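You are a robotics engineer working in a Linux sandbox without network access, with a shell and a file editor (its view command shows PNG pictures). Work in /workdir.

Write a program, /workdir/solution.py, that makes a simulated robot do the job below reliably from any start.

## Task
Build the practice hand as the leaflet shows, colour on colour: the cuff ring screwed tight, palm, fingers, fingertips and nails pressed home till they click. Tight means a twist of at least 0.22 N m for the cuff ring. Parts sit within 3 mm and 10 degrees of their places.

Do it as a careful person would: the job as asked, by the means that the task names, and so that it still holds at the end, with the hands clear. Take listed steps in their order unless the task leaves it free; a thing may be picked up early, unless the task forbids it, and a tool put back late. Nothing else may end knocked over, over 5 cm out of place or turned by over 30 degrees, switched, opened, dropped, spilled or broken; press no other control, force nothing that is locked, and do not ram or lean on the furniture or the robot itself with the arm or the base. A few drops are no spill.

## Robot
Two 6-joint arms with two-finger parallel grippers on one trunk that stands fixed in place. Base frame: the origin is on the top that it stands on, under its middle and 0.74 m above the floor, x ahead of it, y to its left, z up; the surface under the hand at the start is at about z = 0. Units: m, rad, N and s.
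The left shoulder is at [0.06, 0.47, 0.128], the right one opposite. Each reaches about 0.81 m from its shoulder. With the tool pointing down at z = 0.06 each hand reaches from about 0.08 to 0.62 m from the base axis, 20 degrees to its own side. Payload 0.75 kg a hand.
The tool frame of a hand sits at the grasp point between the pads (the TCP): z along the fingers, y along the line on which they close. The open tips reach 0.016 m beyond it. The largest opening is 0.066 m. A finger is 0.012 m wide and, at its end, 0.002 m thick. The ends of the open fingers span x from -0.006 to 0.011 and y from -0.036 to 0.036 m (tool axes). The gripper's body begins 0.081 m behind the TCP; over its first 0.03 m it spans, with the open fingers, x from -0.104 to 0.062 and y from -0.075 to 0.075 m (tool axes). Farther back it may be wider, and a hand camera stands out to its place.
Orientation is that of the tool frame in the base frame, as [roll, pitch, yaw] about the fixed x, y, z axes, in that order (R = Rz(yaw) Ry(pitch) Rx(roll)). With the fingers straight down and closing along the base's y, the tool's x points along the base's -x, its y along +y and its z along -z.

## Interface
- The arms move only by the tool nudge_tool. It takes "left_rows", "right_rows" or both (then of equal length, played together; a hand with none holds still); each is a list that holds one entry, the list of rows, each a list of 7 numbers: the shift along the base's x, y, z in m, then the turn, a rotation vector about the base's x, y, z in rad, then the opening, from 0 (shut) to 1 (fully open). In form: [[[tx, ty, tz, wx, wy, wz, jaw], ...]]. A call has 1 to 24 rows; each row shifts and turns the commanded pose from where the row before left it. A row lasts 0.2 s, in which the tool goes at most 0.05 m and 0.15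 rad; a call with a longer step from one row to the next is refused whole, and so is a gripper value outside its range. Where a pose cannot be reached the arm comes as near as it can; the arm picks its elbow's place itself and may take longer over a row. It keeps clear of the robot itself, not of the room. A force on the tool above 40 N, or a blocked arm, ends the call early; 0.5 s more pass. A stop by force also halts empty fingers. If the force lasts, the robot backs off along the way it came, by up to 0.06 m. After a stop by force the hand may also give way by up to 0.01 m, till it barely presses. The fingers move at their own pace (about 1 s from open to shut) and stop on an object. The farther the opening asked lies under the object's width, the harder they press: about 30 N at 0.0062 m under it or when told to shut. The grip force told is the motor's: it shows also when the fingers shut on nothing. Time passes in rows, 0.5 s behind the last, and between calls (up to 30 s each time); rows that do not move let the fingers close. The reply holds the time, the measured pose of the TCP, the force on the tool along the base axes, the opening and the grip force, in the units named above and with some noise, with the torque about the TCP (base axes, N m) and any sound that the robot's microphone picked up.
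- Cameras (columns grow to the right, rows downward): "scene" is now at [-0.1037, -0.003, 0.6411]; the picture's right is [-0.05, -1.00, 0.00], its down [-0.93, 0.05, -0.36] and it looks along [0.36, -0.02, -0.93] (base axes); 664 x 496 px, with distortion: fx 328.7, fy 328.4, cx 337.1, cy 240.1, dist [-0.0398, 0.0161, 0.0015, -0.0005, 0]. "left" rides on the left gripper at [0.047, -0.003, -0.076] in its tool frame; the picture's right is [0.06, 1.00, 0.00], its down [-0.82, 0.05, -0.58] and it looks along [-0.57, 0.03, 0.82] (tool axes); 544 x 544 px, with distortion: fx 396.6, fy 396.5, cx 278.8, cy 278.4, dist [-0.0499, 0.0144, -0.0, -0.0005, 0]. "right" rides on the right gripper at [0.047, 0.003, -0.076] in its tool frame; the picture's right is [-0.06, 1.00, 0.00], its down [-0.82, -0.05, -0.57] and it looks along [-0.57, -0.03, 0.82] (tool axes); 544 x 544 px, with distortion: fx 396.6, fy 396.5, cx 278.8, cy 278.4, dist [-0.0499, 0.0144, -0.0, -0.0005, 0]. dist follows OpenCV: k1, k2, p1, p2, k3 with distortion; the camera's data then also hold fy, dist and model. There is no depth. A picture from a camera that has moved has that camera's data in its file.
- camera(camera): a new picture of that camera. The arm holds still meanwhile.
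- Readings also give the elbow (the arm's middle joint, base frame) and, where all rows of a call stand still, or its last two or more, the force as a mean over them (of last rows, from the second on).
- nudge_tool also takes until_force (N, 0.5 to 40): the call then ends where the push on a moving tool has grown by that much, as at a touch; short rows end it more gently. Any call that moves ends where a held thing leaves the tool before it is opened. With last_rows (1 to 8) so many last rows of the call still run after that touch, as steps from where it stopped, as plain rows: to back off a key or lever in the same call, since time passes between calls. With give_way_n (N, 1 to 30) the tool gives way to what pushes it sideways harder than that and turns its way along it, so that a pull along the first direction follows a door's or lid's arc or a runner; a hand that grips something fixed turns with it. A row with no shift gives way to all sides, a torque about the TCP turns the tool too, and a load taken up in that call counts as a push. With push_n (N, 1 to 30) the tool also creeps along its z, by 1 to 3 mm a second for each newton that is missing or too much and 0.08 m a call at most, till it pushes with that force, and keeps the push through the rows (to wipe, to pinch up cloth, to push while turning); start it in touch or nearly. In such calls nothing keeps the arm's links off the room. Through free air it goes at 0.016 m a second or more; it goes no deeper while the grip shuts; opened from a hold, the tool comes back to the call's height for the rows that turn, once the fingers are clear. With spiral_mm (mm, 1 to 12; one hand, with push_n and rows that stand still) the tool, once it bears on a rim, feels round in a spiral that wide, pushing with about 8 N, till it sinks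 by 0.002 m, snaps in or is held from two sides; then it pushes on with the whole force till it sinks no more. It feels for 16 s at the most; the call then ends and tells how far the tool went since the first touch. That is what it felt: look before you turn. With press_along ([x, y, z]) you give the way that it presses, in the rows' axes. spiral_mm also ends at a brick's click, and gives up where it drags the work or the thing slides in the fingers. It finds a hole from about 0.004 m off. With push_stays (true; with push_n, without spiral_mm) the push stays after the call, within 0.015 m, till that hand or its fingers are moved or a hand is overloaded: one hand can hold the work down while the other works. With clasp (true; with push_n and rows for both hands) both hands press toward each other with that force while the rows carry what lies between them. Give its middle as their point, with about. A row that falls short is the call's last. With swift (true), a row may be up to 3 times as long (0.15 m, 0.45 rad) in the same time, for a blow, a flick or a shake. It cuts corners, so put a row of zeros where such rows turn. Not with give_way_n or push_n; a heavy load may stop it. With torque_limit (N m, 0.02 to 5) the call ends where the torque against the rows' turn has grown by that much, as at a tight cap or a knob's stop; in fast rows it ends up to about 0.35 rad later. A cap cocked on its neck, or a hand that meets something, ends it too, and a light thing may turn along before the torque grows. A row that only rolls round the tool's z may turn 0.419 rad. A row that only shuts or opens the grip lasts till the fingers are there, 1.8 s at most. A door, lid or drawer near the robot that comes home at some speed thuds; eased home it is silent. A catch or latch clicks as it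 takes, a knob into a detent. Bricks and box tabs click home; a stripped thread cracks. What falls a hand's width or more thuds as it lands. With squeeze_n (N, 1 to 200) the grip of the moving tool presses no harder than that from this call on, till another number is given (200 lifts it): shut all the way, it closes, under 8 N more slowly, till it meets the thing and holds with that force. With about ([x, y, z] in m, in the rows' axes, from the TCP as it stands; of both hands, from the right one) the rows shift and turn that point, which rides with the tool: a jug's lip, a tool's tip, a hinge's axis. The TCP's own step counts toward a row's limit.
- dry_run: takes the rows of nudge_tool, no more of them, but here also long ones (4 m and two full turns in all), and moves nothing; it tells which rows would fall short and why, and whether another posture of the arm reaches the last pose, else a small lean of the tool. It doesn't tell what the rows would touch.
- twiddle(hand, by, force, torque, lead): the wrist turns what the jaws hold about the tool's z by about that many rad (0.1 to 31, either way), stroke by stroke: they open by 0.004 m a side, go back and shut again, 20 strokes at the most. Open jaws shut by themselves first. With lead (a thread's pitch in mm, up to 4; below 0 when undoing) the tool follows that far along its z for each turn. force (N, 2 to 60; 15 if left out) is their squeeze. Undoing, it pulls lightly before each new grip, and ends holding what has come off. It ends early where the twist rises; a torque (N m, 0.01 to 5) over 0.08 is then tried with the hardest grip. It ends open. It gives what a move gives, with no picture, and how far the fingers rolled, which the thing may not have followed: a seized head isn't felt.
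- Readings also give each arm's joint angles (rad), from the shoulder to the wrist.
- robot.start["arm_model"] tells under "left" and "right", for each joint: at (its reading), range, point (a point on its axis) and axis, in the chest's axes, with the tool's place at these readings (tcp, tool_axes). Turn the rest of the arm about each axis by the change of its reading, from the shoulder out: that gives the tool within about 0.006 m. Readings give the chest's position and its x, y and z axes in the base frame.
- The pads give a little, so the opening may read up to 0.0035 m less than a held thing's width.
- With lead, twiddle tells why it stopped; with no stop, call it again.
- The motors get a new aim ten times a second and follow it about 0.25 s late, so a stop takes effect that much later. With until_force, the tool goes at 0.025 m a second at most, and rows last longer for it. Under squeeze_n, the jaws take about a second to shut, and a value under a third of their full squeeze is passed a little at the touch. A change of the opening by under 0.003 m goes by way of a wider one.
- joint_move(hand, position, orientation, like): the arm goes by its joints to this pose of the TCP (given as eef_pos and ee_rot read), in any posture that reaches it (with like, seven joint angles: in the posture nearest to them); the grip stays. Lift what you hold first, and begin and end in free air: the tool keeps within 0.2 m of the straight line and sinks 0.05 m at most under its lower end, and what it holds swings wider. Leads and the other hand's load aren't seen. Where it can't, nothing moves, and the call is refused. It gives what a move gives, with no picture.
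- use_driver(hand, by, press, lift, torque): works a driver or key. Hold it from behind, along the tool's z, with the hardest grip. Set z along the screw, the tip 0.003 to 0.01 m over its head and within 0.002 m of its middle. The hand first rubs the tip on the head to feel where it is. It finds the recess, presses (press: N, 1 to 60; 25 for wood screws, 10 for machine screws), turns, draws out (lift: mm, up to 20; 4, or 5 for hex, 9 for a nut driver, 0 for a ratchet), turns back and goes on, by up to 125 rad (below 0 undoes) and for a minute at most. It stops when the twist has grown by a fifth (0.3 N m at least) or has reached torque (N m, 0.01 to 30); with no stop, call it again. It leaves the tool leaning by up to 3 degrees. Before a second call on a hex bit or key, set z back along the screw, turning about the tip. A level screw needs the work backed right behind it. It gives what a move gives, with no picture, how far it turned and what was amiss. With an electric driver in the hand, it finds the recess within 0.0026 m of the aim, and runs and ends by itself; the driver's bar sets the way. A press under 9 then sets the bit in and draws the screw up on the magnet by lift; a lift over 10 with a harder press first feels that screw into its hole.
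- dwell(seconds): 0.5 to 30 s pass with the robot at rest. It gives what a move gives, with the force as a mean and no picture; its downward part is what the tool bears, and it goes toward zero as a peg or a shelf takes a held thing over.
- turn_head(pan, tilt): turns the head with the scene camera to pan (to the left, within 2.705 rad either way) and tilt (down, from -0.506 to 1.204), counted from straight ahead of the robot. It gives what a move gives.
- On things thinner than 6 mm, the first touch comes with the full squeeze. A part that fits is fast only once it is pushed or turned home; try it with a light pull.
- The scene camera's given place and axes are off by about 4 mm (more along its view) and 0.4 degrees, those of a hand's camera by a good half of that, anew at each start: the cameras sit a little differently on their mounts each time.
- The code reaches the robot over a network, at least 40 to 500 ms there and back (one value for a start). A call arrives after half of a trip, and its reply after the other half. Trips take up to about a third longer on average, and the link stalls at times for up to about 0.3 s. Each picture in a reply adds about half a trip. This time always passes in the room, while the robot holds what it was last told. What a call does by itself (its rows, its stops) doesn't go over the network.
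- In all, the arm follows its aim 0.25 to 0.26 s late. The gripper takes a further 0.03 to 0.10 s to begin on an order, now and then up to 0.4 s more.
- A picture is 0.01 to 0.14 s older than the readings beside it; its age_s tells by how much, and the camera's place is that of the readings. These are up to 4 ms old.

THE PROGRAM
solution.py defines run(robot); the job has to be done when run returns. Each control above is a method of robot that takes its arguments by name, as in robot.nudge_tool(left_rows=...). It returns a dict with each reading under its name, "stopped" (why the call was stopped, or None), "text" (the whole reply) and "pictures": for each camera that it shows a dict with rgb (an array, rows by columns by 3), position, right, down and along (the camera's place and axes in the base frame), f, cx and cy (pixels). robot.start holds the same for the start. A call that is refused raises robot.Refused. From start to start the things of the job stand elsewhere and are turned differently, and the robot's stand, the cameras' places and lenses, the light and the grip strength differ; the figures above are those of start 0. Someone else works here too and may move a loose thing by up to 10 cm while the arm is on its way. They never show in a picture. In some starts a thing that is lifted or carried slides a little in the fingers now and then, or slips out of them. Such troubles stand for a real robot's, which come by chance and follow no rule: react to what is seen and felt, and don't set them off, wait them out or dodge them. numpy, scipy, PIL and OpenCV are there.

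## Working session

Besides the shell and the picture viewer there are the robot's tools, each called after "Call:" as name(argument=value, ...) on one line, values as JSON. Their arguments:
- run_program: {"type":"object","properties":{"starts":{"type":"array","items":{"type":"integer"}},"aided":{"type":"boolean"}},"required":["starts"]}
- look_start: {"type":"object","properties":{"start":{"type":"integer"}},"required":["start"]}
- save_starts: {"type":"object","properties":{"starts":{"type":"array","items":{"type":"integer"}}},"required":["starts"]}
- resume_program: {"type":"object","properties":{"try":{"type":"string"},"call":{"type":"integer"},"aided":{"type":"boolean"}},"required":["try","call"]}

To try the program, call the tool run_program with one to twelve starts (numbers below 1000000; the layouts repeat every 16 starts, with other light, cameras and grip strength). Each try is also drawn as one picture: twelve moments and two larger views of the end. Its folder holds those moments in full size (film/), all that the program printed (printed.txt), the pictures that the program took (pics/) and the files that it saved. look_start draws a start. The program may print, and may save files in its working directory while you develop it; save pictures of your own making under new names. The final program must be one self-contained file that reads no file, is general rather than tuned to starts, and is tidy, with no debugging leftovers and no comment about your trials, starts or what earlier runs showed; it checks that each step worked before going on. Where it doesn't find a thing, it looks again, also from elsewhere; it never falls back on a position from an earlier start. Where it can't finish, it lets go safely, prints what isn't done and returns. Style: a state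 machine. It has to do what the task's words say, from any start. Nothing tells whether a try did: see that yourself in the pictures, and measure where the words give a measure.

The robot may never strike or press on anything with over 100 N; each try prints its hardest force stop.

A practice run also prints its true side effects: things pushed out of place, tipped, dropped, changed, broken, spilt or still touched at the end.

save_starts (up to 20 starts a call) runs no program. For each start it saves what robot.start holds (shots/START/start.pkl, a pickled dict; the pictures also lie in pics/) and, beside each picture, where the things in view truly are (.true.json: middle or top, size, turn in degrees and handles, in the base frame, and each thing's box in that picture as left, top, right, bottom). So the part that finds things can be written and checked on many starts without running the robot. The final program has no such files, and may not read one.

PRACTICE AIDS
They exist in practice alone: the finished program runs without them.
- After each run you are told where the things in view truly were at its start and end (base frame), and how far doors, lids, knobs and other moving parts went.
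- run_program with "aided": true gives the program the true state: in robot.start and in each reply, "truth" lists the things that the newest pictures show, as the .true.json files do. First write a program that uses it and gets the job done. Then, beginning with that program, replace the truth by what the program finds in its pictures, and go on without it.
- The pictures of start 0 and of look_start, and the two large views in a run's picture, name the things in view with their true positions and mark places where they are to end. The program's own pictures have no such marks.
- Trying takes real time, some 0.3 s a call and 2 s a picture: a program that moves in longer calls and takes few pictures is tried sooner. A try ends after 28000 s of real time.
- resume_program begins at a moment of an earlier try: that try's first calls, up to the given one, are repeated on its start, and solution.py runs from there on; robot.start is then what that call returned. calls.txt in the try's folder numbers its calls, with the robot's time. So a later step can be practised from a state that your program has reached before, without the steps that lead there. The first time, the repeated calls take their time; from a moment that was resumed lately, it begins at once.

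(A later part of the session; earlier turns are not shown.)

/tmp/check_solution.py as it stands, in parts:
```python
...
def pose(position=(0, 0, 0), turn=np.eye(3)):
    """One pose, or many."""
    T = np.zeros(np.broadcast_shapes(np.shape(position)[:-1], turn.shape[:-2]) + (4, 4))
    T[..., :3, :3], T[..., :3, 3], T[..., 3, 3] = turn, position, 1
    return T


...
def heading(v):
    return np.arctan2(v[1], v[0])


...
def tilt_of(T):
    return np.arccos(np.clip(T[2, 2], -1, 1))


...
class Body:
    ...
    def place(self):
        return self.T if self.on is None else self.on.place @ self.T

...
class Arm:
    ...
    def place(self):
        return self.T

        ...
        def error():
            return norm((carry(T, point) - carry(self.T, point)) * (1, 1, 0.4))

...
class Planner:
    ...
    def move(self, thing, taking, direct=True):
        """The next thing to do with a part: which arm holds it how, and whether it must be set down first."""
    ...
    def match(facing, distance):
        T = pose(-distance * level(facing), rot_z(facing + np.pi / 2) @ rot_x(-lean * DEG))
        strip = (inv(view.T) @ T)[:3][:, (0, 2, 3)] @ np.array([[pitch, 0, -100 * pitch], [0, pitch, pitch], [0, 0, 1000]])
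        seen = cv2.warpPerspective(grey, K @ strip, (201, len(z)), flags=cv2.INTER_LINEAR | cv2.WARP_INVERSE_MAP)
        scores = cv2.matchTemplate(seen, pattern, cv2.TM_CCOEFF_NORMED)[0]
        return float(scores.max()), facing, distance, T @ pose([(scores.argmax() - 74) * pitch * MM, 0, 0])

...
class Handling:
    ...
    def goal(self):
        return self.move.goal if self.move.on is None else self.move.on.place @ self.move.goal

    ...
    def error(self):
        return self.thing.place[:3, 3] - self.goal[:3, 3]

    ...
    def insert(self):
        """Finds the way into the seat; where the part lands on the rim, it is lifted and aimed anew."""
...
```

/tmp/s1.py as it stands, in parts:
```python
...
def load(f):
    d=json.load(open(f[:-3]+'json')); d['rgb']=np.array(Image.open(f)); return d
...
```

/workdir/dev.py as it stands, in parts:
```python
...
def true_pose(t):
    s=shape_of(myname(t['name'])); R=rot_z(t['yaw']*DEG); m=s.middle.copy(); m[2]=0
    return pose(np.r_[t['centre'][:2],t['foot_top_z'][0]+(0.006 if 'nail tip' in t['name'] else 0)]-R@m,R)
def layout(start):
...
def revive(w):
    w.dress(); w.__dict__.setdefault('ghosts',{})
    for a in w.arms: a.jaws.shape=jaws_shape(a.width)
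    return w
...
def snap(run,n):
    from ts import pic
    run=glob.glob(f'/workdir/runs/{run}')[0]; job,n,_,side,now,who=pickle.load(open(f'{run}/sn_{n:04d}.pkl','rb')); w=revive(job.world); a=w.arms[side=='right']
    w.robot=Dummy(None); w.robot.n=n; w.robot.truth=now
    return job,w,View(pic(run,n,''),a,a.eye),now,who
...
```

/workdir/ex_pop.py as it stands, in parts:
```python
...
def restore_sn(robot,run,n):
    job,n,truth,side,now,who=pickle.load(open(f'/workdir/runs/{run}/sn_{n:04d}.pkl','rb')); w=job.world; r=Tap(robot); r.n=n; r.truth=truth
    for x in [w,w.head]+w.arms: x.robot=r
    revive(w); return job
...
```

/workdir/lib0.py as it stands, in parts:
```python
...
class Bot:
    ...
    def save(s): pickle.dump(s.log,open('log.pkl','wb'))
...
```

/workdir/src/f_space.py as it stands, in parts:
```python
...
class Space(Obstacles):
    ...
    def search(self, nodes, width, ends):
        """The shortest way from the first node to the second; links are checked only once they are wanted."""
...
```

View /workdir/v/m.png

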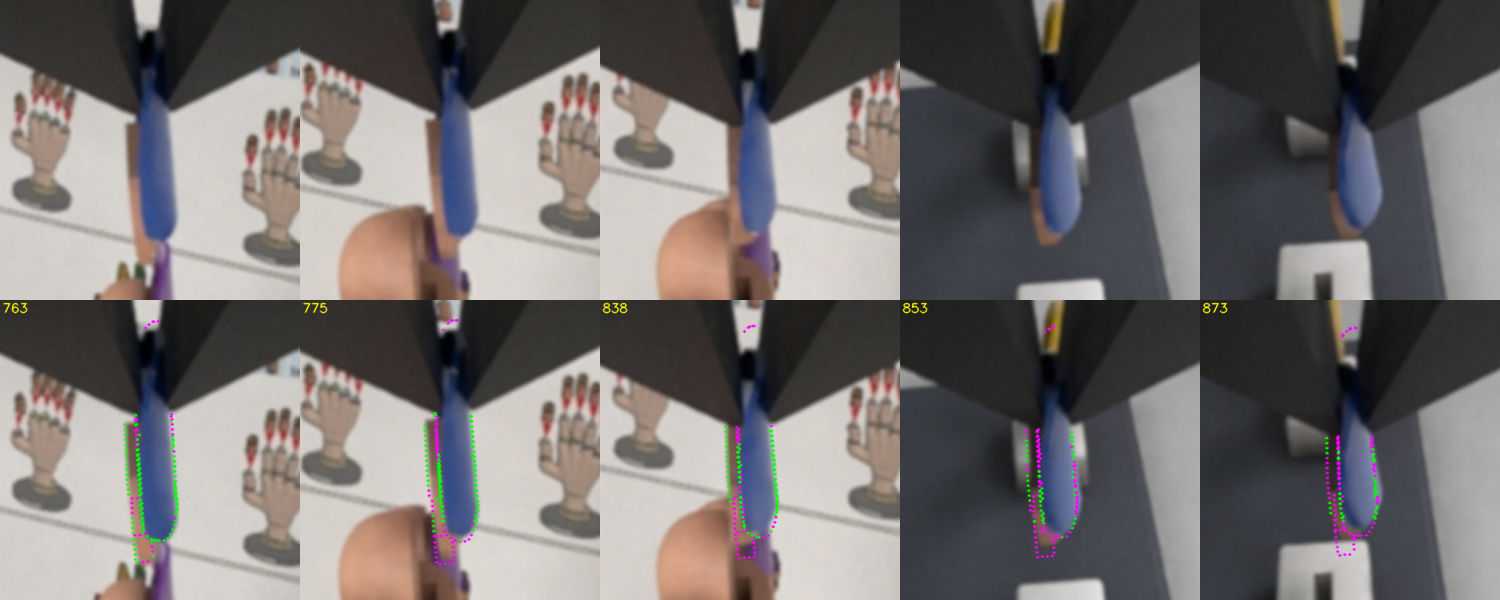

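```bash
cd /workdir && cat src/e_world.py; grep -n "def slid_pose" -B3 -A45 src/*.py | cut -d- -f3- | cut -c1-140
```

```text
# ---------------------------------------------------------------- what is where

# Spreads of a pose: three of its place, three of its turn.
STANDING = np.array([0.006, 0.006, 0.0002, 0.15 * DEG, 0.15 * DEG, 4 * DEG])
LYING = np.array([0.006, 0.006, 0.0012, 5 * DEG, 5 * DEG, 5 * DEG])
SEATED = np.array([0.0002, 0.0002, 0.0002, 0.3 * DEG, 0.3 * DEG, 1.5 * DEG])
UNCLICKED = np.array([0.0004, 0.0004, 0.0015, 2 * DEG, 2 * DEG, 2 * DEG])
CAMERA_ERROR = np.array([0.0001] * 3 + [0.05 * DEG] * 3)
GOOD_MATCH = 0.5
STEPS = [["wrist"], ["ring"], ["palm"]] + [[f"{colour} {kind}" for colour in COLOURS] for kind in ("finger", "tip", "nail")]
PARTS = [name for step in STEPS for name in step]
CLICKING = PARTS[2:]


@lru_cache(None)
def shape_of(name, covered=()):
    colour, _, kind = name.rpartition(" ")
    if kind == "leaflet":
        return leaflet_shape()
    if kind == "board":
        return board_shape(colour == "nail")
    if colour:
        return dict(finger=finger_shape, tip=tip_shape, nail=nail_shape)[kind](colour, covered)
    return dict(base=base_shape, wrist=wrist_shape, ring=ring_shape, palm=palm_shape)[kind](covered)


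def seat_of(name):
    """The part that this one goes on, and its pose there."""
    colour, _, kind = name.rpartition(" ")
    if kind == "wrist":
        return "base", pose([0, 0, DIM["base"][3] * MM])
    if kind == "ring":
        return "base", pose([0, 0, 0.019])
    if kind == "palm":
        return "wrist", pose(np.array([-0.65, 0, DIM["wrist"][8] + 0.25]) * MM)
    if kind == "finger":
        x, z, _ = DIM[colour + " stub"]
        return "palm", pose(np.array([x, 0, z + 0.2]) * MM)
    if kind == "tip":
        x, z = DIM[colour + " finger"][2:]
        return colour + " finger", pose(np.array([x, 0, z]) * MM)
    _, _, z, _, _, y = DIM[colour + " tip"]
    return colour + " tip", pose(np.array([0, -y, z]) * MM)


def with_bearers(name):
    """The part and those under it, as far as they click."""
    return [name] + with_bearers(seat_of(name)[0]) if name in CLICKING else []


def slot_of(k):
    """The pose of a nail in one of the board's slots."""
    pitch, row, top = DIM["nail board"]
    return pose(np.array([(k - 2) * pitch, row, top]) * MM)


class Thing(Body):
    def __init__(self, name, T=None, on=None):
        super().__init__(shape_of(name), T, on)
        self.name = name
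        self.colour, _, self.kind = name.rpartition(" ")

    @staticmethod
    def sway():
        return np.eye(6)

    @property
    def least_match(self):
        """The jaws shade what they hold, and a board has few clear edges."""
        return 0.42 if isinstance(self.on, Arm) else dict(board=0.33, wrist=0.38, base=0.6).get(self.kind, GOOD_MATCH)

    def shows(self, view, bodies):
        """Whether the last fit has found it. The gloss on a nail blurs its edges, so there its colour counts too."""
        hue = 0.4 * coverage(view, bodies, self, PAINT[self.colour]) if self.kind == "nail" else 0
        return self.seen >= 8 and self.match + hue >= self.least_match


class Head:
    """The scene camera. T is its true pose, as far as the things found with the hands' cameras tell."""

    def __init__(self, robot):
        self.robot, self.T = robot, camera_pose(robot.start["pictures"]["scene"])

    @property
    def place(self):
        return self.T

    def picture(self):
        return View(self.robot.camera(camera="scene")["pictures"]["scene"], self, np.eye(4))


class World:
    """The things found so far. The arms also keep clear of strangers (posts where something stands that is not
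    known yet) and of ghosts (the places on the hand of parts that have gone missing from there)."""

    def __init__(self, robot):
        self.robot, self.belief, self.ears, self.things, self.strangers = robot, Belief(), Ears(), {}, []
        self.arms, self.head = [Arm(robot, side, self.belief, self.ears) for side in ("left", "right")], Head(robot)
        self.table, self.base_home, self.ghosts = None, None, {}

    def __getitem__(self, name):
        return self.things[name]

    def put(self, name, T, spread, on=None):
        thing = self.things.setdefault(name, Thing(name))
        thing.T, thing.on = T, on
        self.ghosts.pop(name, None)
        self.belief.reset(thing, spread)
        self.dress()
        return thing

    def forget(self, thing):
        self.ghosts.update({other.name: blocks_of(other.shape, other.place) for other in self.riders(thing)
                            if thing.name in PARTS and self.is_seated(thing.name)})
        for other in self.riders(thing):
            del self.things[other.name]
            self.belief.drop(other)
        self.dress()

    def riders(self, thing):
        """The thing and all that is on it."""
        return [other for other in self.things.values() if thing in other.chain()]

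    def dress(self):
        """Leaves out of each shape the pegs and tabs that are hidden in another thing."""
        for thing in self.things.values():
            hidden = [other.name for other in self.things.values() if other.on is thing]
            hidden += ["tab"] * (thing.kind == "nail" and isinstance(thing.on, Thing))
            thing.shape = shape_of(thing.name, tuple(hidden))

    def is_seated(self, name):
        return name in self.things and getattr(self[name].on, "name", None) == seat_of(name)[0]

    @property
    def clicks_owed(self):
        """How many of the parts that have been put on are not clicked home, by what was heard."""
        return sum(map(self.is_seated, CLICKING)) - self.ears.holding

    def is_fast(self, thing):
        """Whether the thing is part of the hand and nothing of that has been heard to come loose."""
        return thing.name in PARTS and self.is_seated(thing.name) and self.is_seated("palm") and self.clicks_owed <= 0

    def find_jaws(self, arm):
        """Measures where the camera sits between the jaws. Their inner edges mislead, so many guesses are tried."""
        view, jaws, fits = arm.picture(), arm.jaws, []
        prior = covariance([1e-6] * 6 + [0.004] * 6)
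        for guess in product((-3, 0, 3), (-3, 0, 3), (-8, -4, 0, 4, 8)):
            jaws.T = pose(arm.eye[:3, :3] @ guess * MM)
            fit(view, [jaws], [arm, jaws], prior, (12, 9, 6, 4, 3, 2), [arm.T, np.eye(4)])
            fits.append((jaws.match, jaws.T))
        match, T = max(fits, key=lambda found: found[0])
        if match > 0.3:
            arm.eye = inv(T) @ arm.eye
        jaws.T, jaws.mute = np.eye(4), True

    def in_sight(self, view, farthest=0.45):
        seen = []
        for thing in self.things.values():
            x = carry(inv(view.T), thing.middle)
            radius = norm(thing.shape.high - thing.shape.low) / 2
            if np.abs(x[:2]).max() < radius + 0.72 * x[2] + 0.02 and norm(x) < farthest + radius:
                seen.append(thing)
        return seen

    def backdrop(self, view, leave_out=()):
        """What the view shows, as bodies that only hide others."""
        bodies = [thing for thing in self.in_sight(view) if thing not in leave_out] + [view.carrier.jaws]
        for body in bodies:
            body.mute = True
        return bodies

    def look(self, view, subjects=(), alone=False):
        """Learns from a hand's picture, or alone from the subjects and what is joined to them.
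        False, with nothing learnt, if a subject does not show as it should."""
        arm, bodies, roots = view.carrier, self.backdrop(view), [subject.chain()[-1] for subject in subjects]
        things = [thing for thing in bodies[:-1] if not alone or thing.chain()[-1] in roots]
        if any(subject not in things for subject in subjects):
            return False
        loose = list(dict.fromkeys([arm] + [link for thing in things for link in thing.chain()]))
        G = self.belief.map(loose)
        prior = G @ self.belief.P @ G.T + covariance(np.r_[CAMERA_ERROR, np.full(len(G) - 6, 1e-5)])
        starts = [thing.T for thing in loose]
        for subject in subjects:
            subject.mute = False
        left = line_up(view, bodies, loose, prior, subjects)
        reach = min(2.5 * max((blur(view, loose, left, subject) for subject in subjects), default=0), 24)
        if reach > 9:
            _, left = fit(view, bodies, loose, prior, (reach, 0.7 * reach, 0.5 * reach), starts)
        for thing in things:
            in_other_hand = isinstance(thing.chain()[-1], Arm) and thing.chain()[-1] is not arm
            thing.mute = thing not in subjects and (
                thing.kind == "leaflet" or in_other_hand or blur(view, loose, left, thing) > 7)
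        fit(view, bodies, loose, prior, (8, 5, 3), starts)
        for thing in things:
            thing.mute = thing not in subjects and thing.match < GOOD_MATCH
        step, posterior = fit(view, bodies, loose, prior, (2.5, 2), starts)
        shows = [subject.shows(view, bodies) for subject in subjects]
        for thing, T in zip(loose, starts):
            thing.T = T
        if not all(shows):
            return False
        self.belief.learn(G, prior, step, posterior)
        return True

    def doubt(self, thing, other):
        """The things that carry these two, their covariance, and how the one's origin moves against the other."""
        loose = list(dict.fromkeys(thing.chain() + other.chain()))
        G = self.belief.map(loose)
        moved = np.array([[(t in thing.chain()) - (t in other.chain())] for t in loose])
        return G, G @ self.belief.P @ G.T + 1e-12 * np.eye(len(G)), sway_of(loose, thing.place[None, :3, 3], moved)[0]

    def touch(self, thing, other, error, spread):
        """Learns from a touch that the thing is lower against the other than thought, by so much."""
        G, prior, J = self.doubt(thing, other)
        gain = prior @ J[2] / (J[2] @ prior @ J[2] + spread ** 2)
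        self.belief.learn(G, prior, -gain * error, prior - np.outer(gain, J[2] @ prior))


def pixel_sway(view, loose, thing, point):
    """How a point of the thing moves in the picture as the loose things do."""
    uv = view.project(np.r_[[point], point + 1e-4 * np.eye(3)])
    moved = np.array([[(other in thing.chain()) - (k == 0)] for k, other in enumerate(loose)])
    return (uv[1:] - uv[0]).T / 1e-4 @ sway_of(loose, point[None], moved)[0, :3]


def widest(J, prior):
    return np.sqrt(np.linalg.eigvalsh(J @ prior @ J.T)[-1])


def blur(view, loose, prior, thing):
    """By how many pixels the ends of the thing may be off."""
    ends = carry(thing.place, thing.shape.middle + np.outer((-0.4, 0.4), thing.shape.high - thing.shape.low))
    return max(widest(pixel_sway(view, loose, thing, end), prior) for end in ends)


def line_up(view, bodies, loose, prior, subjects):
    """A first, coarse step: each subject that may be far off is slid onto its colours. Gives the doubt left."""
    starts, step = [thing.T for thing in loose], np.zeros(len(prior))
    for subject in subjects:
        J = pixel_sway(view, loose, subject, subject.middle)
        if widest(J, prior) > 3.5:
            shift, score = slide(view, bodies, [subject], int(min(3 * widest(J, prior) + 4, 90)))
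            if score > 0.35:
                gain = prior @ J.T @ np.linalg.inv(J @ prior @ J.T + 2.0 ** 2 * np.eye(2))
                step, prior = step + gain @ shift, prior - gain @ J @ prior
                for k, thing in enumerate(loose):
                    thing.T = nudged(starts[k], step[6 * k:6 * k + 6])
    return prior
    return lever @ covariance(spread) @ lever.T


src/h_find.py:254:def slid_pose(world, view, thing):
    """The pose of a held part if it clearly sits otherwise in the jaws than thought, else None.
    A nail has too few clear edges to tell that, so there its colours must bear it out."""
    around, axis, across = world.backdrop(view, [thing]), thing.T[:3, 2], np.array([0.0, 1.0, 0.0])
    nail = thing.kind == "nail"

    def tried(drop, turn, spread, reaches):
        body = Body(thing.shape, pose(PADS - drop * axis, rot(turn * DEG)) @ pose(-PADS) @ thing.T, thing.on)
        loose, prior = [thing.on, body], block_diag(1e-12 * np.eye(6), about_pads(body.T, spread))
        starts = [thing.on.T, body.T]
        line_up(view, around + [body], loose, prior, [body])
        fit(view, around + [body], loose, prior, reaches, starts)
        spin = abs(gap(body.T, thing.T)[3:] @ axis) / DEG
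        return body.match * (body.seen > 8) + (overlap(view, around + [body], body) if nail else -0.005 * spin), body.T

    as_thought, near = tried(0, np.zeros(3), CREPT + (PINCHED if nail else GRIPPED / 2), (8, 6, 4, 3, 2, 2))
    if as_thought < (1.0 if nail else 0.5) or norm((carry(near @ inv(thing.T), PADS) - PADS)[::2]) < 0.0013:
        near = None
    if as_thought > (1.15 if nail else 0.76):
        return near
    if nail:
        starts = [(drop * MM, angle * across) for drop in (0, 4, 8) for angle in (0, -12, 12, -28, 28)]
    else:
        starts = [(0, way * turn) for way in (-1, 1) for turn in (9 * np.cross(axis, across), 12 * axis)]
        starts += [(0, way * angle * across) for way in (-1, 1) for angle in (10, 20, 35, 50)[:2 if as_thought > 0.5 else 4]]
        starts += [(drop * np.ptp(thing.shape.points[:, 2]), np.zeros(3)) for drop in (0, 0.16)]
    score, T = max((tried(*start, SLID * (0.55 if nail else 1), (14, 9, 6, 4, 3, 2, 2)[nail:]) for start in starts),
                   key=lambda entry: entry[0])
    return T if score > (max(as_thought + 0.35, 1.0) if nail else max(as_thought + 0.04, thing.least_match)) else near
```

```bash
cd /workdir && sed -n 95,315p src/c_see.py
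```

```text
            * ramp(light - look[4], 0.12) * ramp(look[5] - light, 0.2))


class Body:
    """A shape at a pose: in the base frame, or in the frame of what it is on (a body or a hand)."""

    def __init__(self, shape, T, on=None):
        self.shape, self.T, self.on = shape, T, on
        self.mute = False
        self.match = self.seen = 0.0

    @property
    def place(self):
        return self.T if self.on is None else self.on.place @ self.T

    @property
    def middle(self):
        return carry(self.place, self.shape.middle)

    def chain(self):
        return [self] + ([] if self.on is None else self.on.chain())

    def shift(self, step):
        self.T = nudged(self.T, step)


class Drawing:
    """The bodies as the view should show them, painted far to near."""

    def __init__(self, view, bodies):
        clouds, rows, count = [], [], 0
        for b, body in enumerate(bodies):
            s, T = body.shape, inv(view.T) @ body.place
            eye = inv(T)[:3, 3]
            cloud = carry(T, s.points)
            facing = ((eye - s.points[s.start]) * s.normal).sum(1) >= 0
            shown = facing & (np.minimum.reduceat(cloud[:, 2], s.start) > 0.012)
            far = np.abs(s.height - eye[2]) - s.ahead - (s.stuff == JAW)
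            rows.append(np.c_[far, s.start + count, s.end + count, s.stuff, s.surface_of + 1000 * b,
                              s.trust * (not body.mute), np.full(len(far), b)][shown])
            clouds.append(cloud)
            count += len(cloud)
        self.cloud = np.concatenate(clouds)
        self.uv = np.clip(view.pixels(self.cloud), -1500, 2000).astype(np.float32)
        rows = np.concatenate(rows)
        rows = np.r_[[[9, 0, 0, ANY, -1, 0, -1]], rows[np.argsort(-rows[:, 0], kind="stable")]]
        self.stuff, self.surface, self.body = rows[:, [3, 4, 6]].T.astype(int)
        self.trust = rows[:, 5]
        self.ranks = np.zeros(view.size[::-1], np.uint16)
        self.hulls = []
        fixed = np.round(self.uv * 16).astype(np.int32)
        for rank, (start, end) in enumerate(rows[1:, 1:3].astype(int).tolist(), 1):
            hull = cv2.convexHull(self.uv[start:end], returnPoints=False)[:, 0] + start
            cv2.fillConvexPoly(self.ranks, fixed[hull], rank, 8, 4)
            if self.trust[rank] > 0 and len(hull) > 2:
                self.hulls.append((rank, hull))

    def rank_at(self, uv):
        u, v = np.round(uv).astype(int).T
        return self.ranks[np.clip(v, 0, self.ranks.shape[0] - 1), np.clip(u, 0, self.ranks.shape[1] - 1)]

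    def edges(self, pitch=3.0):
        """Points along the visible edges, with the stuff on both sides and their outward normals.
        On round outlines these turn smoothly, or the corners drawn would seem to tell of a spin."""
        if not self.hulls:
            return None
        a = np.concatenate([h for _, h in self.hulls])
        sizes = np.array([len(h) for _, h in self.hulls])
        following = np.arange(1, len(a) + 1)
        following[np.cumsum(sizes) - 1] -= sizes
        b, rank = a[following], np.repeat([r for r, _ in self.hulls], sizes)
        along = (self.uv[b] - self.uv[a]).astype(float)
        length = norm(along) + 1e-9
        way = along / length[:, None]
        bend = way[following] - way
        bend *= ((norm(bend) < 0.35) & (np.abs(np.log(length[following] / length)) < 0.7))[:, None]
        reach = np.cumsum(length)
        at = np.arange(pitch / 2, reach[-1], pitch)
        k = np.searchsorted(reach, at)
        t = (1 - (reach[k] - at) / length[k])[:, None]
        a, b, rank = a[k], b[k], rank[k]
        uv = self.uv[a] + t * along[k]
        normal = (way[k] + (t * bend[k] - (1 - t) * bend[np.argsort(following)[k]]) / 2)[:, ::-1] * (1, -1)
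        inner, outer = self.rank_at(uv - 1.2 * normal), self.rank_at(uv + 1.6 * normal)
        keep = ((self.surface[inner] == self.surface[rank]) & (outer < rank)
                & (self.surface[outer] != self.surface[rank])
                & (self.stuff[self.rank_at(uv + 5 * normal)] != JAW)
                & (uv > 6).all(1) & (uv < np.array(self.ranks.shape[::-1]) - 7).all(1))
        a, b, t, rank, outer = a[keep], b[keep], t[keep], rank[keep], outer[keep]
        return dict(uv=uv[keep], normal=normal[keep], point=self.cloud[a] * (1 - t) + self.cloud[b] * t,
                    inside=self.stuff[rank], outside=self.stuff[outer], trust=self.trust[rank],
                    body=self.body[rank])


def find_edges(view, edges, reach):
    """How far along its normal each edge point truly shows (pixels), and how sure that is."""
    steps = np.arange(-reach - 3, reach + 3.1, 0.5, dtype=np.float32)
    line = edges["uv"][:, None] + steps[None, :, None] * edges["normal"][:, None]
    side = edges["normal"][:, None, ::-1] * (1, -1)
    colours = sum(cv2.remap(view.rgb, (line + k * side).astype(np.float32), None, cv2.INTER_LINEAR,
                            borderMode=cv2.BORDER_REPLICATE) for k in (-1, 0, 1)) / 3
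    n = len(steps)
    light = (np.maximum(colours, 0) / 200) ** GAMMA
    slope = norm(light[:, 7:n - 3] - light[:, 3:n - 7])
    contrast = norm(colours[:, 7:n - 3] - colours[:, 3:n - 7])[:, 1:-1]
    seen = traits(colours)
    inner = likeness(seen, LOOKS[edges["inside"]].T[..., None])
    outer = likeness(seen, LOOKS[edges["outside"]].T[..., None])
    unknown = ((edges["outside"] == ANY) & np.isin(edges["inside"], (SKIN, DARK, GOLD)))[:, None]
    outer = np.where(unknown, 1 - 0.7 * inner, outer)
    mid, before, after = slope[:, 1:-1], slope[:, :-2], slope[:, 2:]
    fits = (0.08 + 0.92 * np.maximum(inner[:, 2:n - 10], inner[:, :n - 12])) \
        * (0.08 + 0.92 * np.maximum(outer[:, 10:n - 2], outer[:, 12:]))
    crisp = contrast / (norm(colours[:, 12:] - colours[:, :n - 12]) + 1)
    fits *= np.where((edges["inside"] == DARK)[:, None], ramp(crisp - CRISP, 0.15), 1)
    score = (mid >= before) * (mid > after) * contrast ** 2 / (contrast ** 2 + 18 ** 2) * fits
    best = np.argmax(score * np.exp(-0.7 * (steps[6:-6] / reach) ** 2), axis=1)
    row = np.arange(len(best))
    mid, before, after = mid[row, best], before[row, best], after[row, best]
    offset = steps[6:-6][best] + 0.25 * np.clip((after - before) / (2 * mid - before - after + 1e-6), -1, 1)
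    return offset, score[row, best]


def pixel_gradient(view, edges):
    """Pixels along each edge's normal for a metre that its point moves in the camera's frame."""
    X = edges["point"]
    xy = X[:, :2] / X[:, 2:]
    n = edges["normal"] * view.f / X[:, 2:] * (1 + 2 * view.dist[0] * (xy ** 2).sum(1, keepdims=True))
    return np.c_[n, -(n * xy).sum(1)]


def sway_of(loose, points, moved):
    """How frames at the points shift and turn as the loose things do; moved says which thing carries which."""
    J = np.zeros((len(points), 6, 6 * len(loose)))
    for k, thing in enumerate(loose):
        place, part = thing.place, J[..., 6 * k:6 * k + 6]
        axes = place[:3, :3] @ thing.T[:3, :3].T
        part[:, :3, :3] = part[:, 3:, 3:] = axes
        part[:, :3, 3:] = np.cross(axes.T, points[:, None] - place[:3, 3]).transpose(0, 2, 1)
        part *= moved[k][:, None, None]
    return J


def fit(view, bodies, loose, prior, reaches, starts=None):
    """Moves the loose things till the bodies' edges lie on the picture's. The first of them carries
    the camera; prior is their joint covariance. Gives the whole step and the new covariance.
    Each body may show a little stouter or more askew than drawn: that says nothing of its pose."""
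    starts = starts or [thing.T for thing in loose]
    shown, size = [k for k, body in enumerate(bodies) if not body.mute], 6 * len(loose)
    moves = np.array([[thing in bodies[k].chain() for k in shown] for thing in loose], float)
    moves[0] -= 1
    H = H0 = np.eye(size + 8 * len(shown))
    H0[:size, :size] = np.linalg.inv(prior)
    for body in bodies:
        body.match = body.seen = 0.0
    for reach in reaches:
        edges = Drawing(view, bodies).edges()
        if edges is None or len(edges["uv"]) < 8:
            break
        offset, score = find_edges(view, edges, reach)
        g, owner = pixel_gradient(view, edges) @ view.T[:3, :3].T, np.searchsorted(shown, edges["body"])
        middles, skin = np.array([bodies[k].middle for k in shown]), edges["inside"] == SKIN
        stout = (edges["outside"] != edges["inside"]) * np.hypot(0.25, np.where(skin, 0.15, 0.04) * MM * norm(g))
        J = np.zeros((len(g), len(shown), 8))
        J[np.arange(len(g)), owner] = np.c_[g, np.cross(carry(view.T, edges["point"]) - middles[owner], g),
                                            stout * skin, stout * ~skin]
        J = J.reshape(len(g), -1)
        M = np.c_[np.pad(sway_of(loose, middles, moves), ((0, 0), (0, 2), (0, 0))).reshape(-1, size),
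                  np.diag(np.tile(SHAPE_ERROR, len(shown)))]
        pull = H0[:, :size] @ np.concatenate([gap(T0, thing.T) for T0, thing in zip(starts, loose)])
        left = offset
        for width in np.array([0.8, 0.5, 0.3, 0.3]) * reach:
            w = score * edges["trust"] / (1 + (left / width) ** 2) ** 2
            H = H0 + M.T @ (J.T @ (J * w[:, None])) @ M
            step = np.linalg.solve(H, pull + M.T @ (J.T @ (w * offset)))
            left = offset - J @ (M @ step)
        for k, thing in enumerate(loose):
            thing.T = nudged(thing.T, step[6 * k:6 * k + 6])
        good = np.minimum(score / 0.4, 1) * np.exp(-0.5 * (left / 0.8) ** 2)
        plain = edges["trust"] * np.where(edges["inside"] == edges["outside"], 0.25, 1)
        for k in shown:
            rows = edges["body"] == k
            bodies[k].seen = plain[rows].sum()
            bodies[k].match = (good * plain)[rows].sum() / (bodies[k].seen + 1e-6)
    return np.concatenate([gap(thing.T, T0) for T0, thing in zip(starts, loose)]), np.linalg.inv(H)[:size, :size]


def coverage(view, bodies, body, stuff):
    """The share of the body's drawn stuff that has this colour in the picture."""
    drawing = Drawing(view, bodies)
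    drawn = ((drawing.body == bodies.index(body)) & (drawing.stuff == stuff))[drawing.ranks]
    return view.mask(stuff)[drawn].sum() / (drawn.sum() + 20)


def slide(view, bodies, moving, reach):
    """The shift in the picture, up to reach pixels, that best lays the moving bodies' colours on it."""
    drawing = Drawing(view, bodies)
    stuff = drawing.stuff[drawing.ranks]
    shown = np.array([not b.mute and b in moving for b in bodies] + [False])[drawing.body][drawing.ranks]
    if shown.sum() < 20:
        return np.zeros(2), 0.0
    x, y, w, h = cv2.boundingRect(cv2.dilate(shown.astype(np.uint8), np.ones((13, 13), np.uint8)))
    stuff, shown = stuff[y:y + h, x:x + w], shown[y:y + h, x:x + w]
    total, full = 0.0, 1e-6
    for kind in np.unique(stuff[shown]):
        if kind in (ANY, METAL, HOLE) or kind == WHITE and SKIN in stuff[shown]:
            continue
        inside = ((stuff == kind) & shown).astype(np.uint8)
        around = cv2.dilate(inside, np.ones((11, 11), np.uint8)) * (stuff != kind) * (stuff != JAW)
        core = cv2.erode(inside, np.ones((15, 15), np.uint8))
        weight = 3.0 if RED <= kind <= PURPLE else 1.0 if kind != DARK else 0.5
        pattern = weight * (inside - 0.8 * core - 0.6 * around).astype(np.float32)
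        seen = cv2.copyMakeBorder(view.mask(kind), reach, reach, reach, reach, cv2.BORDER_REPLICATE)
        total = total + cv2.matchTemplate(seen[y:y + h + 2 * reach, x:x + w + 2 * reach], pattern, cv2.TM_CCORR)
        full += pattern[pattern > 0].sum()
    if np.isscalar(total):
        return np.zeros(2), 0.0
    steps = np.arange(-reach, reach + 1) / reach
    score = total / full - 0.12 * (steps[:, None] ** 2 + steps ** 2)
    v, u = np.unravel_index(np.argmax(score), score.shape)
    return np.array([u - reach, v - reach], float), total[v, u] / full
```

```bash
cd /workdir && grep -n "CREPT\|^PINCHED\|^SLID\|^GRIPPED\|^OFFERED\|^PADS\|^HOVER\|^ENTRY" src/*.py | grep "=" | head -12; sed -n 235,254p src/h_find.py; grep -n "def overlap" -A12 src/*.py | cut -d- -f3-; grep -n "def nail_shape" -A22 src/b_shape.py; cat > t_piv.py <<'E'
import sys; sys.path.insert(0,'/workdir')
import dev; from dev import *
import glob,pickle
R=[]
for run in sys.argv[1:]:
  for d in sorted(glob.glob(f'/workdir/runs/{run}')):
    F=sorted(glob.glob(d+'/sn_*.pkl')); seq={}
    for f in F[len(F)//2:]:
        job,k,_,side,now,who=pickle.load(open(f,'rb')); h=job.handling
        if who!='aim' or not h or not h.nail: continue
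        t=h.thing; tr=now.get(t.name)
        seq.setdefault(t.name,[]).append((k,tr['tilt'] if tr else None,round(tilt_of(t.place)/DEG)))
    for n,L in seq.items():
        if len(L)>3 or any(x[1] and x[1]>5 for x in L): print(d.split('/')[-1],n,' '.join('%d:%s/%d'%x for x in L))
        R.append(len(L))
print(np.bincount(R))
E
python3 t_piv.py '048*' '046*' '044*' '043*' '042*'
```

```text
src/g_plan.py:3:ENTRY = dict(wrist=0.012, ring=0.056, palm=0.013, finger=0.009, tip=0.009, nail=0.0064)  # length of the way in
src/g_plan.py:4:HOVER = 0.011           # the height over the way in from which a part is aimed
src/h_find.py:240:GRIPPED = np.array([0.0006, 0.001, 0.0006, 2 * DEG, 2 * DEG, 2 * DEG])
src/h_find.py:241:PINCHED = np.array([0.0006, 0.0015, 0.0008, 3 * DEG, 2 * DEG, 4 * DEG])      # a nail, which the jaws may turn a little
src/h_find.py:242:CREPT = np.array([0.0005, 0.0001, 0.0005, 0.3 * DEG, 1.2 * DEG, 0.5 * DEG])
src/h_find.py:243:OFFERED = np.array([0.001] * 3 + [0.5 * DEG, 2 * DEG, 0.5 * DEG])      # as the other hand sees it
src/h_find.py:244:SLID = np.array([0.003, 0.0006, 0.003, 5 * DEG, 7 * DEG, 7 * DEG])
src/h_find.py:245:PADS = np.array([PAD_MIDDLE, 0.0, 0.009])
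src/h_find.py:269:    as_thought, near = tried(0, np.zeros(3), CREPT + (PINCHED if nail else GRIPPED / 2), (8, 6, 4, 3, 2, 2))
    world.put(thing.name, thing.T @ middle @ pose(turn=rot_z(spin)) @ inv(middle), spread)
    return world.look(view, [thing]), False


# Spreads of a held part's pose, along and about the tool's axes.
GRIPPED = np.array([0.0006, 0.001, 0.0006, 2 * DEG, 2 * DEG, 2 * DEG])
PINCHED = np.array([0.0006, 0.0015, 0.0008, 3 * DEG, 2 * DEG, 4 * DEG])      # a nail, which the jaws may turn a little
CREPT = np.array([0.0005, 0.0001, 0.0005, 0.3 * DEG, 1.2 * DEG, 0.5 * DEG])
OFFERED = np.array([0.001] * 3 + [0.5 * DEG, 2 * DEG, 0.5 * DEG])      # as the other hand sees it
SLID = np.array([0.003, 0.0006, 0.003, 5 * DEG, 7 * DEG, 7 * DEG])
PADS = np.array([PAD_MIDDLE, 0.0, 0.009])


def about_pads(T, spread):
    lever = np.eye(6)
    lever[:3, 3:] = np.cross(np.eye(3), T[:3, 3] - PADS).T
    return lever @ covariance(spread) @ lever.T


def slid_pose(world, view, thing):
src/h_find.py:162:def overlap(view, bodies, body):
    """How well the body's colours cover the same in the picture, and stop at its outline."""
    drawing = Drawing(view, bodies)
    owner, stuff = drawing.body[drawing.ranks], drawing.stuff[drawing.ranks]
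    own = owner == bodies.index(body)
    near = (cv2.dilate(own.astype(np.uint8), np.ones((25, 25), np.uint8)) > 0) & (own | (stuff != SKIN)) & (stuff != JAW)
    shares = []
    for kinds in ((SKIN,), (RED, YELLOW, GREEN, BLUE, PURPLE), (GOLD,)):
        drawn = {kind: (own & (stuff == kind))[near] for kind in kinds}
        pairs = [(is_kind, view.mask(kind)[near]) for kind, is_kind in drawn.items() if is_kind.any()]
        if pairs:
            shares.append(sum(seen[is_kind].sum() for is_kind, seen in pairs)
                          / sum(np.maximum(is_kind, seen).sum() for is_kind, seen in pairs))
188:def nail_shape(colour, covered):
189-    """Its origin is the middle of the tab's root."""
190-    wide, front = DIM[colour + " nail"]
191-    back, curve = DIM["nail"]
192-    s = Shape()
193-    if not covered:
194-        tab_wide, deep, long, bevel = DIM["tab"]
195-        s.prism([box(0, 0, -long, tab_wide - 2 * bevel, deep - 0.6), box(0, 0, bevel - long, tab_wide, deep),
196-                 box(0, 0, 0, tab_wide, deep)], SKIN)
197-
198-    def arc(z, half, y):
199-        x = np.linspace(-1, 1, 9) * half
200-        return np.c_[x, y - front + x * x / (curve * wide), np.full(9, z)]
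201-
202-    arcs = [arc(z, share * wide / 2, y) for z, share, y in DIM["nail profile"]]
203-    shell, skin = s.surface(), s.surface()
204-    s.block([arcs[0], np.concatenate(arcs)], 0.5)
205-    for low, high in zip(arcs, arcs[1:]):
206-        s.add(np.r_[low, high, low + (0, 0.8, 0), high + (0, 0.8, 0)], PAINT[colour], shell)
207-    backing = np.concatenate([box(0, back - 0.7, z, share * wide, 1.4) for z, share in DIM["backing"]])
208-    for side in (-1, 1):
209-        s.add(backing, SKIN, skin, normal=(0, side, 0), trust=0.7, ahead=8 * side)
210-    return s.done()
048_start1025 blue nail 676:0/1 678:0/0 704:1/0 706:1/0
048_start1026 red nail 769:1/0 771:1/1 796:1/1 798:1/1 824:1/1 826:1/1 852:1/0 855:2/0
048_start1027 red nail 748:1/0 750:1/0 758:2/0 766:2/0 795:0/0 798:1/0
048_start1034 blue nail 763:1/0 765:2/0 775:4/0 785:6/0 797:4/0 806:5/0 816:9/0 828:12/0 838:13/0 853:13/1 855:13/0 863:16/0 873:19/0 881:28/0 889:35/0 1106:2/1 1108:3/1 1139:1/1 1141:1/0
048_start1037 green nail 763:10/0 765:2/0 775:2/0 785:2/0
046_start1009 blue nail 681:0/0 683:1/0 708:1/1 710:1/2
046_start1011 red nail 730:2/0 732:2/0 742:2/0 751:3/0 779:0/0 782:0/0
046_start1021 yellow nail 1263:4/3 1265:4/2 1290:4/0 1292:4/0 1302:5/0 1309:4/0 1337:3/3 1339:3/3 1367:1/1 1369:1/1 1380:2/0 1390:1/0
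046_start1022 blue nail 686:1/1 688:1/0 712:1/0 714:1/0
043_start26 blue nail 838:1/0 840:1/0 845:1/0 847:1/0 857:1/0 866:2/0 891:1/0 893:1/0 898:1/0 900:0/0 925:0/0 928:1/0
043_start26 purple nail 1152:None/0 1157:None/1 1159:None/0 1167:None/0 1175:None/0 1200:None/1 1202:None/0 1212:None/1
043_start35 red nail 686:0/0 688:1/0 698:1/1 710:2/0 721:2/0 748:2/0 751:1/0
043_start46 purple nail 710:None/1 712:None/0 724:None/0 748:None/0 772:None/1 793:None/0 818:None/0 820:None/0 1085:None/0 1087:None/0
[  0   0 126   8   4   0   2   1   2   0   1   0   2   0   0   0   0   0   0   1]
```

```bash
cd /workdir && cat > t_nail.py <<'E'
import glob,re,sys,numpy as np
np.set_printoptions(precision=1,suppress=True,linewidth=200)
rows=[]
for run in sys.argv[1:]:
  for f in sorted(glob.glob(f'/workdir/runs/{run}/log.txt')):
    cur=None
    for l in open(f):
        m=re.match(r'#(\d+) APPROACH the (\w+) nail (\w) (\S+) L(-?\d+) b(\d+)(.*)',l)
        if m: cur=dict(run=f.split('/')[-2],n=int(m[1]),c=m[2],side=m[3],L=int(m[5]),b=int(m[6]),final='->' not in m[7],low=[],snap=False,hand=None,true=None); rows.append(cur); continue
        if re.match(r'#\d+ (CHOOSE|RECOVER)',l): cur=None
        if cur is None: continue
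        m=re.search(r'lift \w+ in hand (\[.*?\])',l)
        if m: cur['hand']=eval(m[1])
        m=re.search(r'lower \d+ off (\[.*?\])',l)
        if m: cur['low'].append(eval(m[1])[:3])
        if 'heard: snap' in l: cur['snap']=True
rows=[r for r in rows if r['final'] and r['hand'] and r['low']]
H=np.array([r['hand'] for r in rows]); print(len(rows),H.mean(0),H.std(0)); print(np.bincount([len(r['low']) for r in rows]))
for r in rows:
    if len(r['low'])>1 or abs(r['hand'][0]-H[:,0].mean())>1.4: print(r['run'],r['n'],r['c'],r['side'],'L',r['L'],r['b'],r['hand'],r['snap'],[tuple(x) for x in r['low']][:5])
E
python3 t_nail.py '048*' '046*' '044*' '043*'
```

```text
145 [ 0.2 -0.6 -0.4  0.7  0.  -0.4] [0.7 1.4 0.6 2.3 0.7 2.2]
[  0 135   7   1   0   1   0   0   1]
048_start1026 633 green l L 16 180 [-1.7, 1.8, -1.1, -2.8, -0.5, 2.1] True [(0.2, 0.9, 2.1)]
048_start1030 702 yellow r L 16 0 [1.2, -1.4, -1.1, 2.1, 1.4, -0.2] True [(0.7, 0.6, 7.8), (0.4, 1.7, 2.7)]
048_start1030 743 red r L 16 0 [0.2, -1.9, -0.7, 2.3, -0.1, -0.4] True [(2.9, 1.4, 6.8), (-0.2, 1.9, 4.8)]
048_start1031 702 green r L 16 0 [1.0, -1.5, 1.2, 2.7, 0.2, -1.8] True [(1.8, 0.8, 7.1), (1.0, 1.5, 0.7)]
048_start1034 749 blue r L 24 0 [2.3, -1.3, -1.7, 2.4, 3.0, -0.1] False [(0.4, 0.1, 7.8), (1.1, 1.0, 8.0), (1.4, -0.2, 7.0), (1.3, 0.3, 7.9), (-1.1, 0.1, 6.7)]
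048_start1037 749 green r L 24 0 [-0.6, -1.7, -1.1, 1.8, -0.7, -2.4] True [(-0.1, 0.3, 6.4), (-0.1, 1.4, 6.1), (1.0, -0.6, 6.8)]
048_start1039 620 yellow r L 16 180 [0.0, 1.4, -1.5, -2.3, -0.6, 2.3] True [(-0.2, 0.9, 5.5), (0.4, 1.4, 4.6)]
048_start1039 762 red r L 16 0 [-0.4, -1.9, -1.0, 2.1, -0.2, -1.1] True [(-0.1, 0.3, 5.6), (-0.1, 0.9, 3.0)]
046_start1009 627 purple r L 16 0 [-0.0, -1.1, -1.1, 2.0, 0.3, -2.5] True [(0.3, 0.8, 7.0), (0.3, 1.3, 6.9)]
046_start1010 736 red l L 16 0 [0.2, -1.2, 0.0, 0.8, 0.9, -4.4] True [(0.3, -1.6, 4.8), (-0.0, 0.5, 0.5)]
046_start1019 727 red r L 24 0 [-1.3, -2.1, -0.4, 2.1, -0.8, -2.9] True [(0.4, 1.6, 2.5)]
043_start18 668 blue l L 16 180 [-1.5, 1.6, 0.9, -2.9, -0.8, 1.5] True [(-0.1, -0.0, 0.2)]
043_start35 732 red l L 24 0 [-1.6, -2.3, -1.1, 3.2, -1.5, -4.7] True [(1.4, 1.3, 2.7)]
043_start46 695 purple r L 16 0 [-0.6, 0.0, -0.5, -0.1, -0.0, -0.1] False [(0.3, 0.6, 7.1), (0.3, 0.8, 0.6), (0.2, 0.6, -0.7), (2.4, 0.6, 0.9), (-1.7, 0.8, -0.3)]
```

```bash
cd /workdir && cat > t_dep.py <<'E'
import sys; sys.path.insert(0,'/workdir')
import dev; from dev import *
import glob,pickle
R=[]
for run in sys.argv[1:]:
  for d in sorted(glob.glob(f'/workdir/runs/{run}')):
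    F=sorted(glob.glob(d+'/sn_*.pkl')); seq={}
    for f in F[len(F)//2:]:
        job,k,T,side,now,who=pickle.load(open(f,'rb')); h=job.handling
        if who!='aim' or not h or not h.nail or not h.move.final: continue
        seq.setdefault(h.thing.name,[]).append((job,now,k))
    for n,L in seq.items():
        if len(L)<2: continue
        job,now,k=L[1]; h=job.handling; tip=n.replace('nail','tip')
        if n not in now or tip not in now or k-L[0][2]>4: continue
        revive(job.world); G=h.goal[:3,:3]
        est=(h.thing.middle-job.world[tip].middle)@G*1e3; tr=(np.array(now[n]['centre'])-now[tip]['centre'])@G*1e3
        hand=gap(h.thing.T,inv(h.move.hold.pose))*U
        sgn=np.sign((inv(h.thing.T)[:3,0])[0])  # tool x in the nail's frame
        R.append(np.r_[(est-tr)*(sgn,1,1),hand,now[n]['tilt'],np.round(np.arccos(-h.move.hold.pose[2,2])/DEG),sgn])
R=np.array(R); np.save('/tmp/dep.npy',R); print(len(R),R.mean(0),R.std(0))
print(np.corrcoef(R[:,[0,1,2,3,5,7]].T))
print(np.polyfit(R[:,3],R[:,0],1),np.polyfit(R[:,7],R[:,0],1))
print(R[np.argsort(-np.abs(R[:,0]-R[:,0].mean()))[:10]])
E
python3 t_dep.py '048*' '046*' '044*' '043*' '042*'
```

```text
117 [ 1.07 -0.6  -0.61  0.16 -0.63 -0.37  0.69  0.16 -0.49  1.18 18.15 -0.37] [11.45  7.57 15.95  0.86  1.44  0.64  2.23  1.19  2.33  0.81  4.55  0.93]
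[[ 1.   -1.   -1.    0.11 -0.2   0.05]
 [-1.    1.    1.   -0.12  0.18 -0.06]
 [-1.    1.    1.   -0.13  0.17 -0.05]
 [ 0.11 -0.12 -0.13  1.   -0.21  0.72]
 [-0.2   0.18  0.17 -0.21  1.   -0.23]
 [ 0.05 -0.06 -0.05  0.72 -0.23  1.  ]]
[1.51 0.83] [0.45 1.  ]
[[ 124.11  -81.84 -172.2     1.31   -1.7    -1.66    2.1     0.77    1.56    4.     16.     -1.  ]
 [  -1.83   -0.35    1.3     0.34   -1.84   -0.34    1.64    0.      2.16    3.     16.     -1.  ]
 [  -1.77    0.24    0.97    0.67    1.01   -0.55   -1.27    0.85    2.55    1.     16.      1.  ]
 [  -1.71    0.53   -0.36    0.22    1.     -0.42   -1.64    0.88    2.01    2.     16.      1.  ]
 [  -1.57   -0.2     0.14    0.07    2.07    0.55   -4.43   -0.59    2.74    1.     24.      1.  ]
 [  -1.38   -0.3     0.51    0.9    -1.85   -0.65    1.96    1.22    1.04    1.      8.     -1.  ]
 [  -1.2    -1.33    0.14    1.02   -1.69    0.45    1.44    0.86    1.68    3.     16.     -1.  ]
 [  -1.2     0.79   -0.28    0.2     1.73   -0.31   -2.89    0.29    1.25    0.     16.      1.  ]
 [  -0.89    0.19   -0.23   -0.2    -1.52   -0.29    1.87   -1.45   -2.61    1.     24.     -1.  ]
 [  -0.83    0.41    0.5     0.38   -1.54    0.2     1.84    0.33   -2.12    1.     24.     -1.  ]]
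```

```bash
cd /workdir && python3 - <<'E'
import numpy as np
np.set_printoptions(precision=2,suppress=True,linewidth=200)
R=np.load('/tmp/dep.npy'); R=R[np.abs(R[:,0])<8]
print(len(R),R.mean(0),R.std(0))
print(np.corrcoef(R[:,[0,1,2,3,5,7]].T))
print(np.polyfit(R[:,3],R[:,0],1),np.polyfit(R[:,7],R[:,0],1))
print(R[np.argsort(-np.abs(R[:,0]-R[:,0].mean()))[:10]])
for L in (8,16,24,32):
    m=R[:,10]==L; print(L,m.sum(),R[m,:3].mean(0),R[m,:3].std(0))
E
```

```text
116 [ 0.01  0.1   0.87  0.15 -0.63 -0.36  0.68  0.16 -0.5   1.16 18.17 -0.36] [0.73 0.58 0.81 0.85 1.44 0.63 2.24 1.19 2.33 0.77 4.56 0.93]
[[ 1.   -0.14  0.42 -0.19 -0.22 -0.01]
 [-0.14  1.   -0.1   0.09 -0.03 -0.1 ]
 [ 0.42 -0.1   1.   -0.04 -0.27  0.04]
 [-0.19  0.09 -0.04  1.   -0.19  0.72]
 [-0.22 -0.03 -0.27 -0.19  1.   -0.23]
 [-0.01 -0.1   0.04  0.72 -0.23  1.  ]]
[-0.16  0.04] [-0.01  0.01]
[[ 2.02  0.16  1.49 -0.59 -1.61  0.05  1.56  0.   -4.19  1.   24.   -1.  ]
 [-1.83 -0.35  1.3   0.34 -1.84 -0.34  1.64  0.    2.16  3.   16.   -1.  ]
 [-1.77  0.24  0.97  0.67  1.01 -0.55 -1.27  0.85  2.55  1.   16.    1.  ]
 [-1.71  0.53 -0.36  0.22  1.   -0.42 -1.64  0.88  2.01  2.   16.    1.  ]
 [-1.57 -0.2   0.14  0.07  2.07  0.55 -4.43 -0.59  2.74  1.   24.    1.  ]
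 [ 1.57  0.65  0.62 -0.58 -1.47 -0.83  1.64  0.49 -3.69  1.   24.   -1.  ]
 [ 1.53 -0.68  1.11 -0.28  1.88  0.57 -3.72  1.4   1.07  2.   32.    1.  ]
 [ 1.45 -0.71  1.27  0.2  -1.63 -0.55  1.91  0.64 -4.21  1.   24.   -1.  ]
 [-1.38 -0.3   0.51  0.9  -1.85 -0.65  1.96  1.22  1.04  1.    8.   -1.  ]
 [ 1.27  0.5   0.76  0.06 -1.92 -2.14  3.37 -0.1  -2.39  1.   16.   -1.  ]]
8 5 [-0.28 -0.24  1.06] [0.67 0.31 0.45]
16 75 [-0.07  0.14  0.83] [0.67 0.59 0.82]
24 33 [0.2  0.1  0.93] [0.8  0.56 0.84]
32 2 [ 0.87 -0.15  0.68] [0.66 0.52 0.43]
```

```bash
cd /workdir && cat > z2.py <<'E'
import sys; sys.path.insert(0,'/workdir')
import dev; from dev import *
run=sys.argv[1]
for n in map(int,sys.argv[2].split(',')):
    job,w,view,now,who=snap(run,n); h=job.handling; t=h.thing; tip=t.name.replace('nail','tip')
    allt=pickle.load(open(glob.glob(f'/workdir/runs/{run}/sn_{n:04d}.pkl')[0],'rb'))[2]
    G=h.goal[:3,:3]
    est=(t.middle-w[tip].middle)@G*1e3; tr=(np.array(allt[t.name]['centre'])-allt[tip]['centre'])@G*1e3
    print(n,'est',est,'true',tr,'tip yaw est %.1f'%(heading(w[tip].place[:3,0])/DEG),allt[tip]['yaw'],allt[tip]['tilt'],'nail yaw est %.1f'%(heading(t.place[:3,0])/DEG),allt[t.name]['yaw'],allt[t.name]['tilt'],allt[t.name]['foot_top_z'],'err',h.error@G*1e3)
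E
python3 z2.py 048_start1034 763,765,775,785,797,806,816,828,838,1139,1141
```

```text
763 est [ 0.01 -6.23 52.75] true [ 1.89 -5.99 51.02] tip yaw est 21.5 22.0 0 nail yaw est 21.4 22.0 1 [0.255, 0.29] err [-0.02  0.05 35.97]
765 est [ 1.3  -6.45 33.61] true [ 1.86 -6.01 31.02] tip yaw est 21.7 22.0 0 nail yaw est 21.6 22.0 2 [0.234, 0.27] err [ 1.26 -0.2  16.83]
775 est [ 0.46 -8.57 32.9 ] true [ 2.02 -8.24 31.03] tip yaw est 21.8 22.0 0 nail yaw est 21.7 23.0 4 [0.233, 0.27] err [ 0.45 -2.32 16.11]
785 est [-1.52 -8.39 32.94] true [ 1.1  -7.89 31.03] tip yaw est 21.8 22.0 0 nail yaw est 21.6 22.0 6 [0.234, 0.271] err [-1.52 -2.08 16.16]
797 est [ 0.69 -6.54 33.92] true [ 1.84 -6.03 32.02] tip yaw est 21.8 22.0 0 nail yaw est 21.8 22.0 4 [0.235, 0.272] err [ 0.7  -0.23 17.14]
806 est [ 0.58 -7.56 34.05] true [ 1.46 -6.96 32.02] tip yaw est 21.7 22.0 0 nail yaw est 21.8 22.0 5 [0.235, 0.272] err [ 0.55 -1.27 17.27]
816 est [ 0.17 -9.09 33.6 ] true [ 2.02 -8.26 31.03] tip yaw est 21.7 22.0 0 nail yaw est 21.7 21.0 9 [0.234, 0.271] err [ 0.17 -2.84 16.81]
828 est [ 0.01 -7.77 32.98] true [ 1.09 -7.89 32.02] tip yaw est 21.7 22.0 0 nail yaw est 21.5 20.0 12 [0.234, 0.272] err [-0.02 -1.52 16.19]
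838 est [ 0.   -7.53 33.8 ] true [ 0.54 -6.6  32.02] tip yaw est 21.6 22.0 0 nail yaw est 21.6 21.0 13 [0.235, 0.272] err [ 0.03 -1.29 17.01]
1139 est [-0.8  -5.76 51.26] true [ 0.48 -6.55 51.02] tip yaw est 21.5 22.0 0 nail yaw est 21.8 22.0 1 [0.254, 0.29] err [-0.9   0.41 34.46]
1141 est [ 1.78 -5.99 33.16] true [ 1.75 -6.05 32.02] tip yaw est 22.1 22.0 0 nail yaw est 22.2 23.0 1 [0.235, 0.271] err [ 1.79  0.29 16.37]
```

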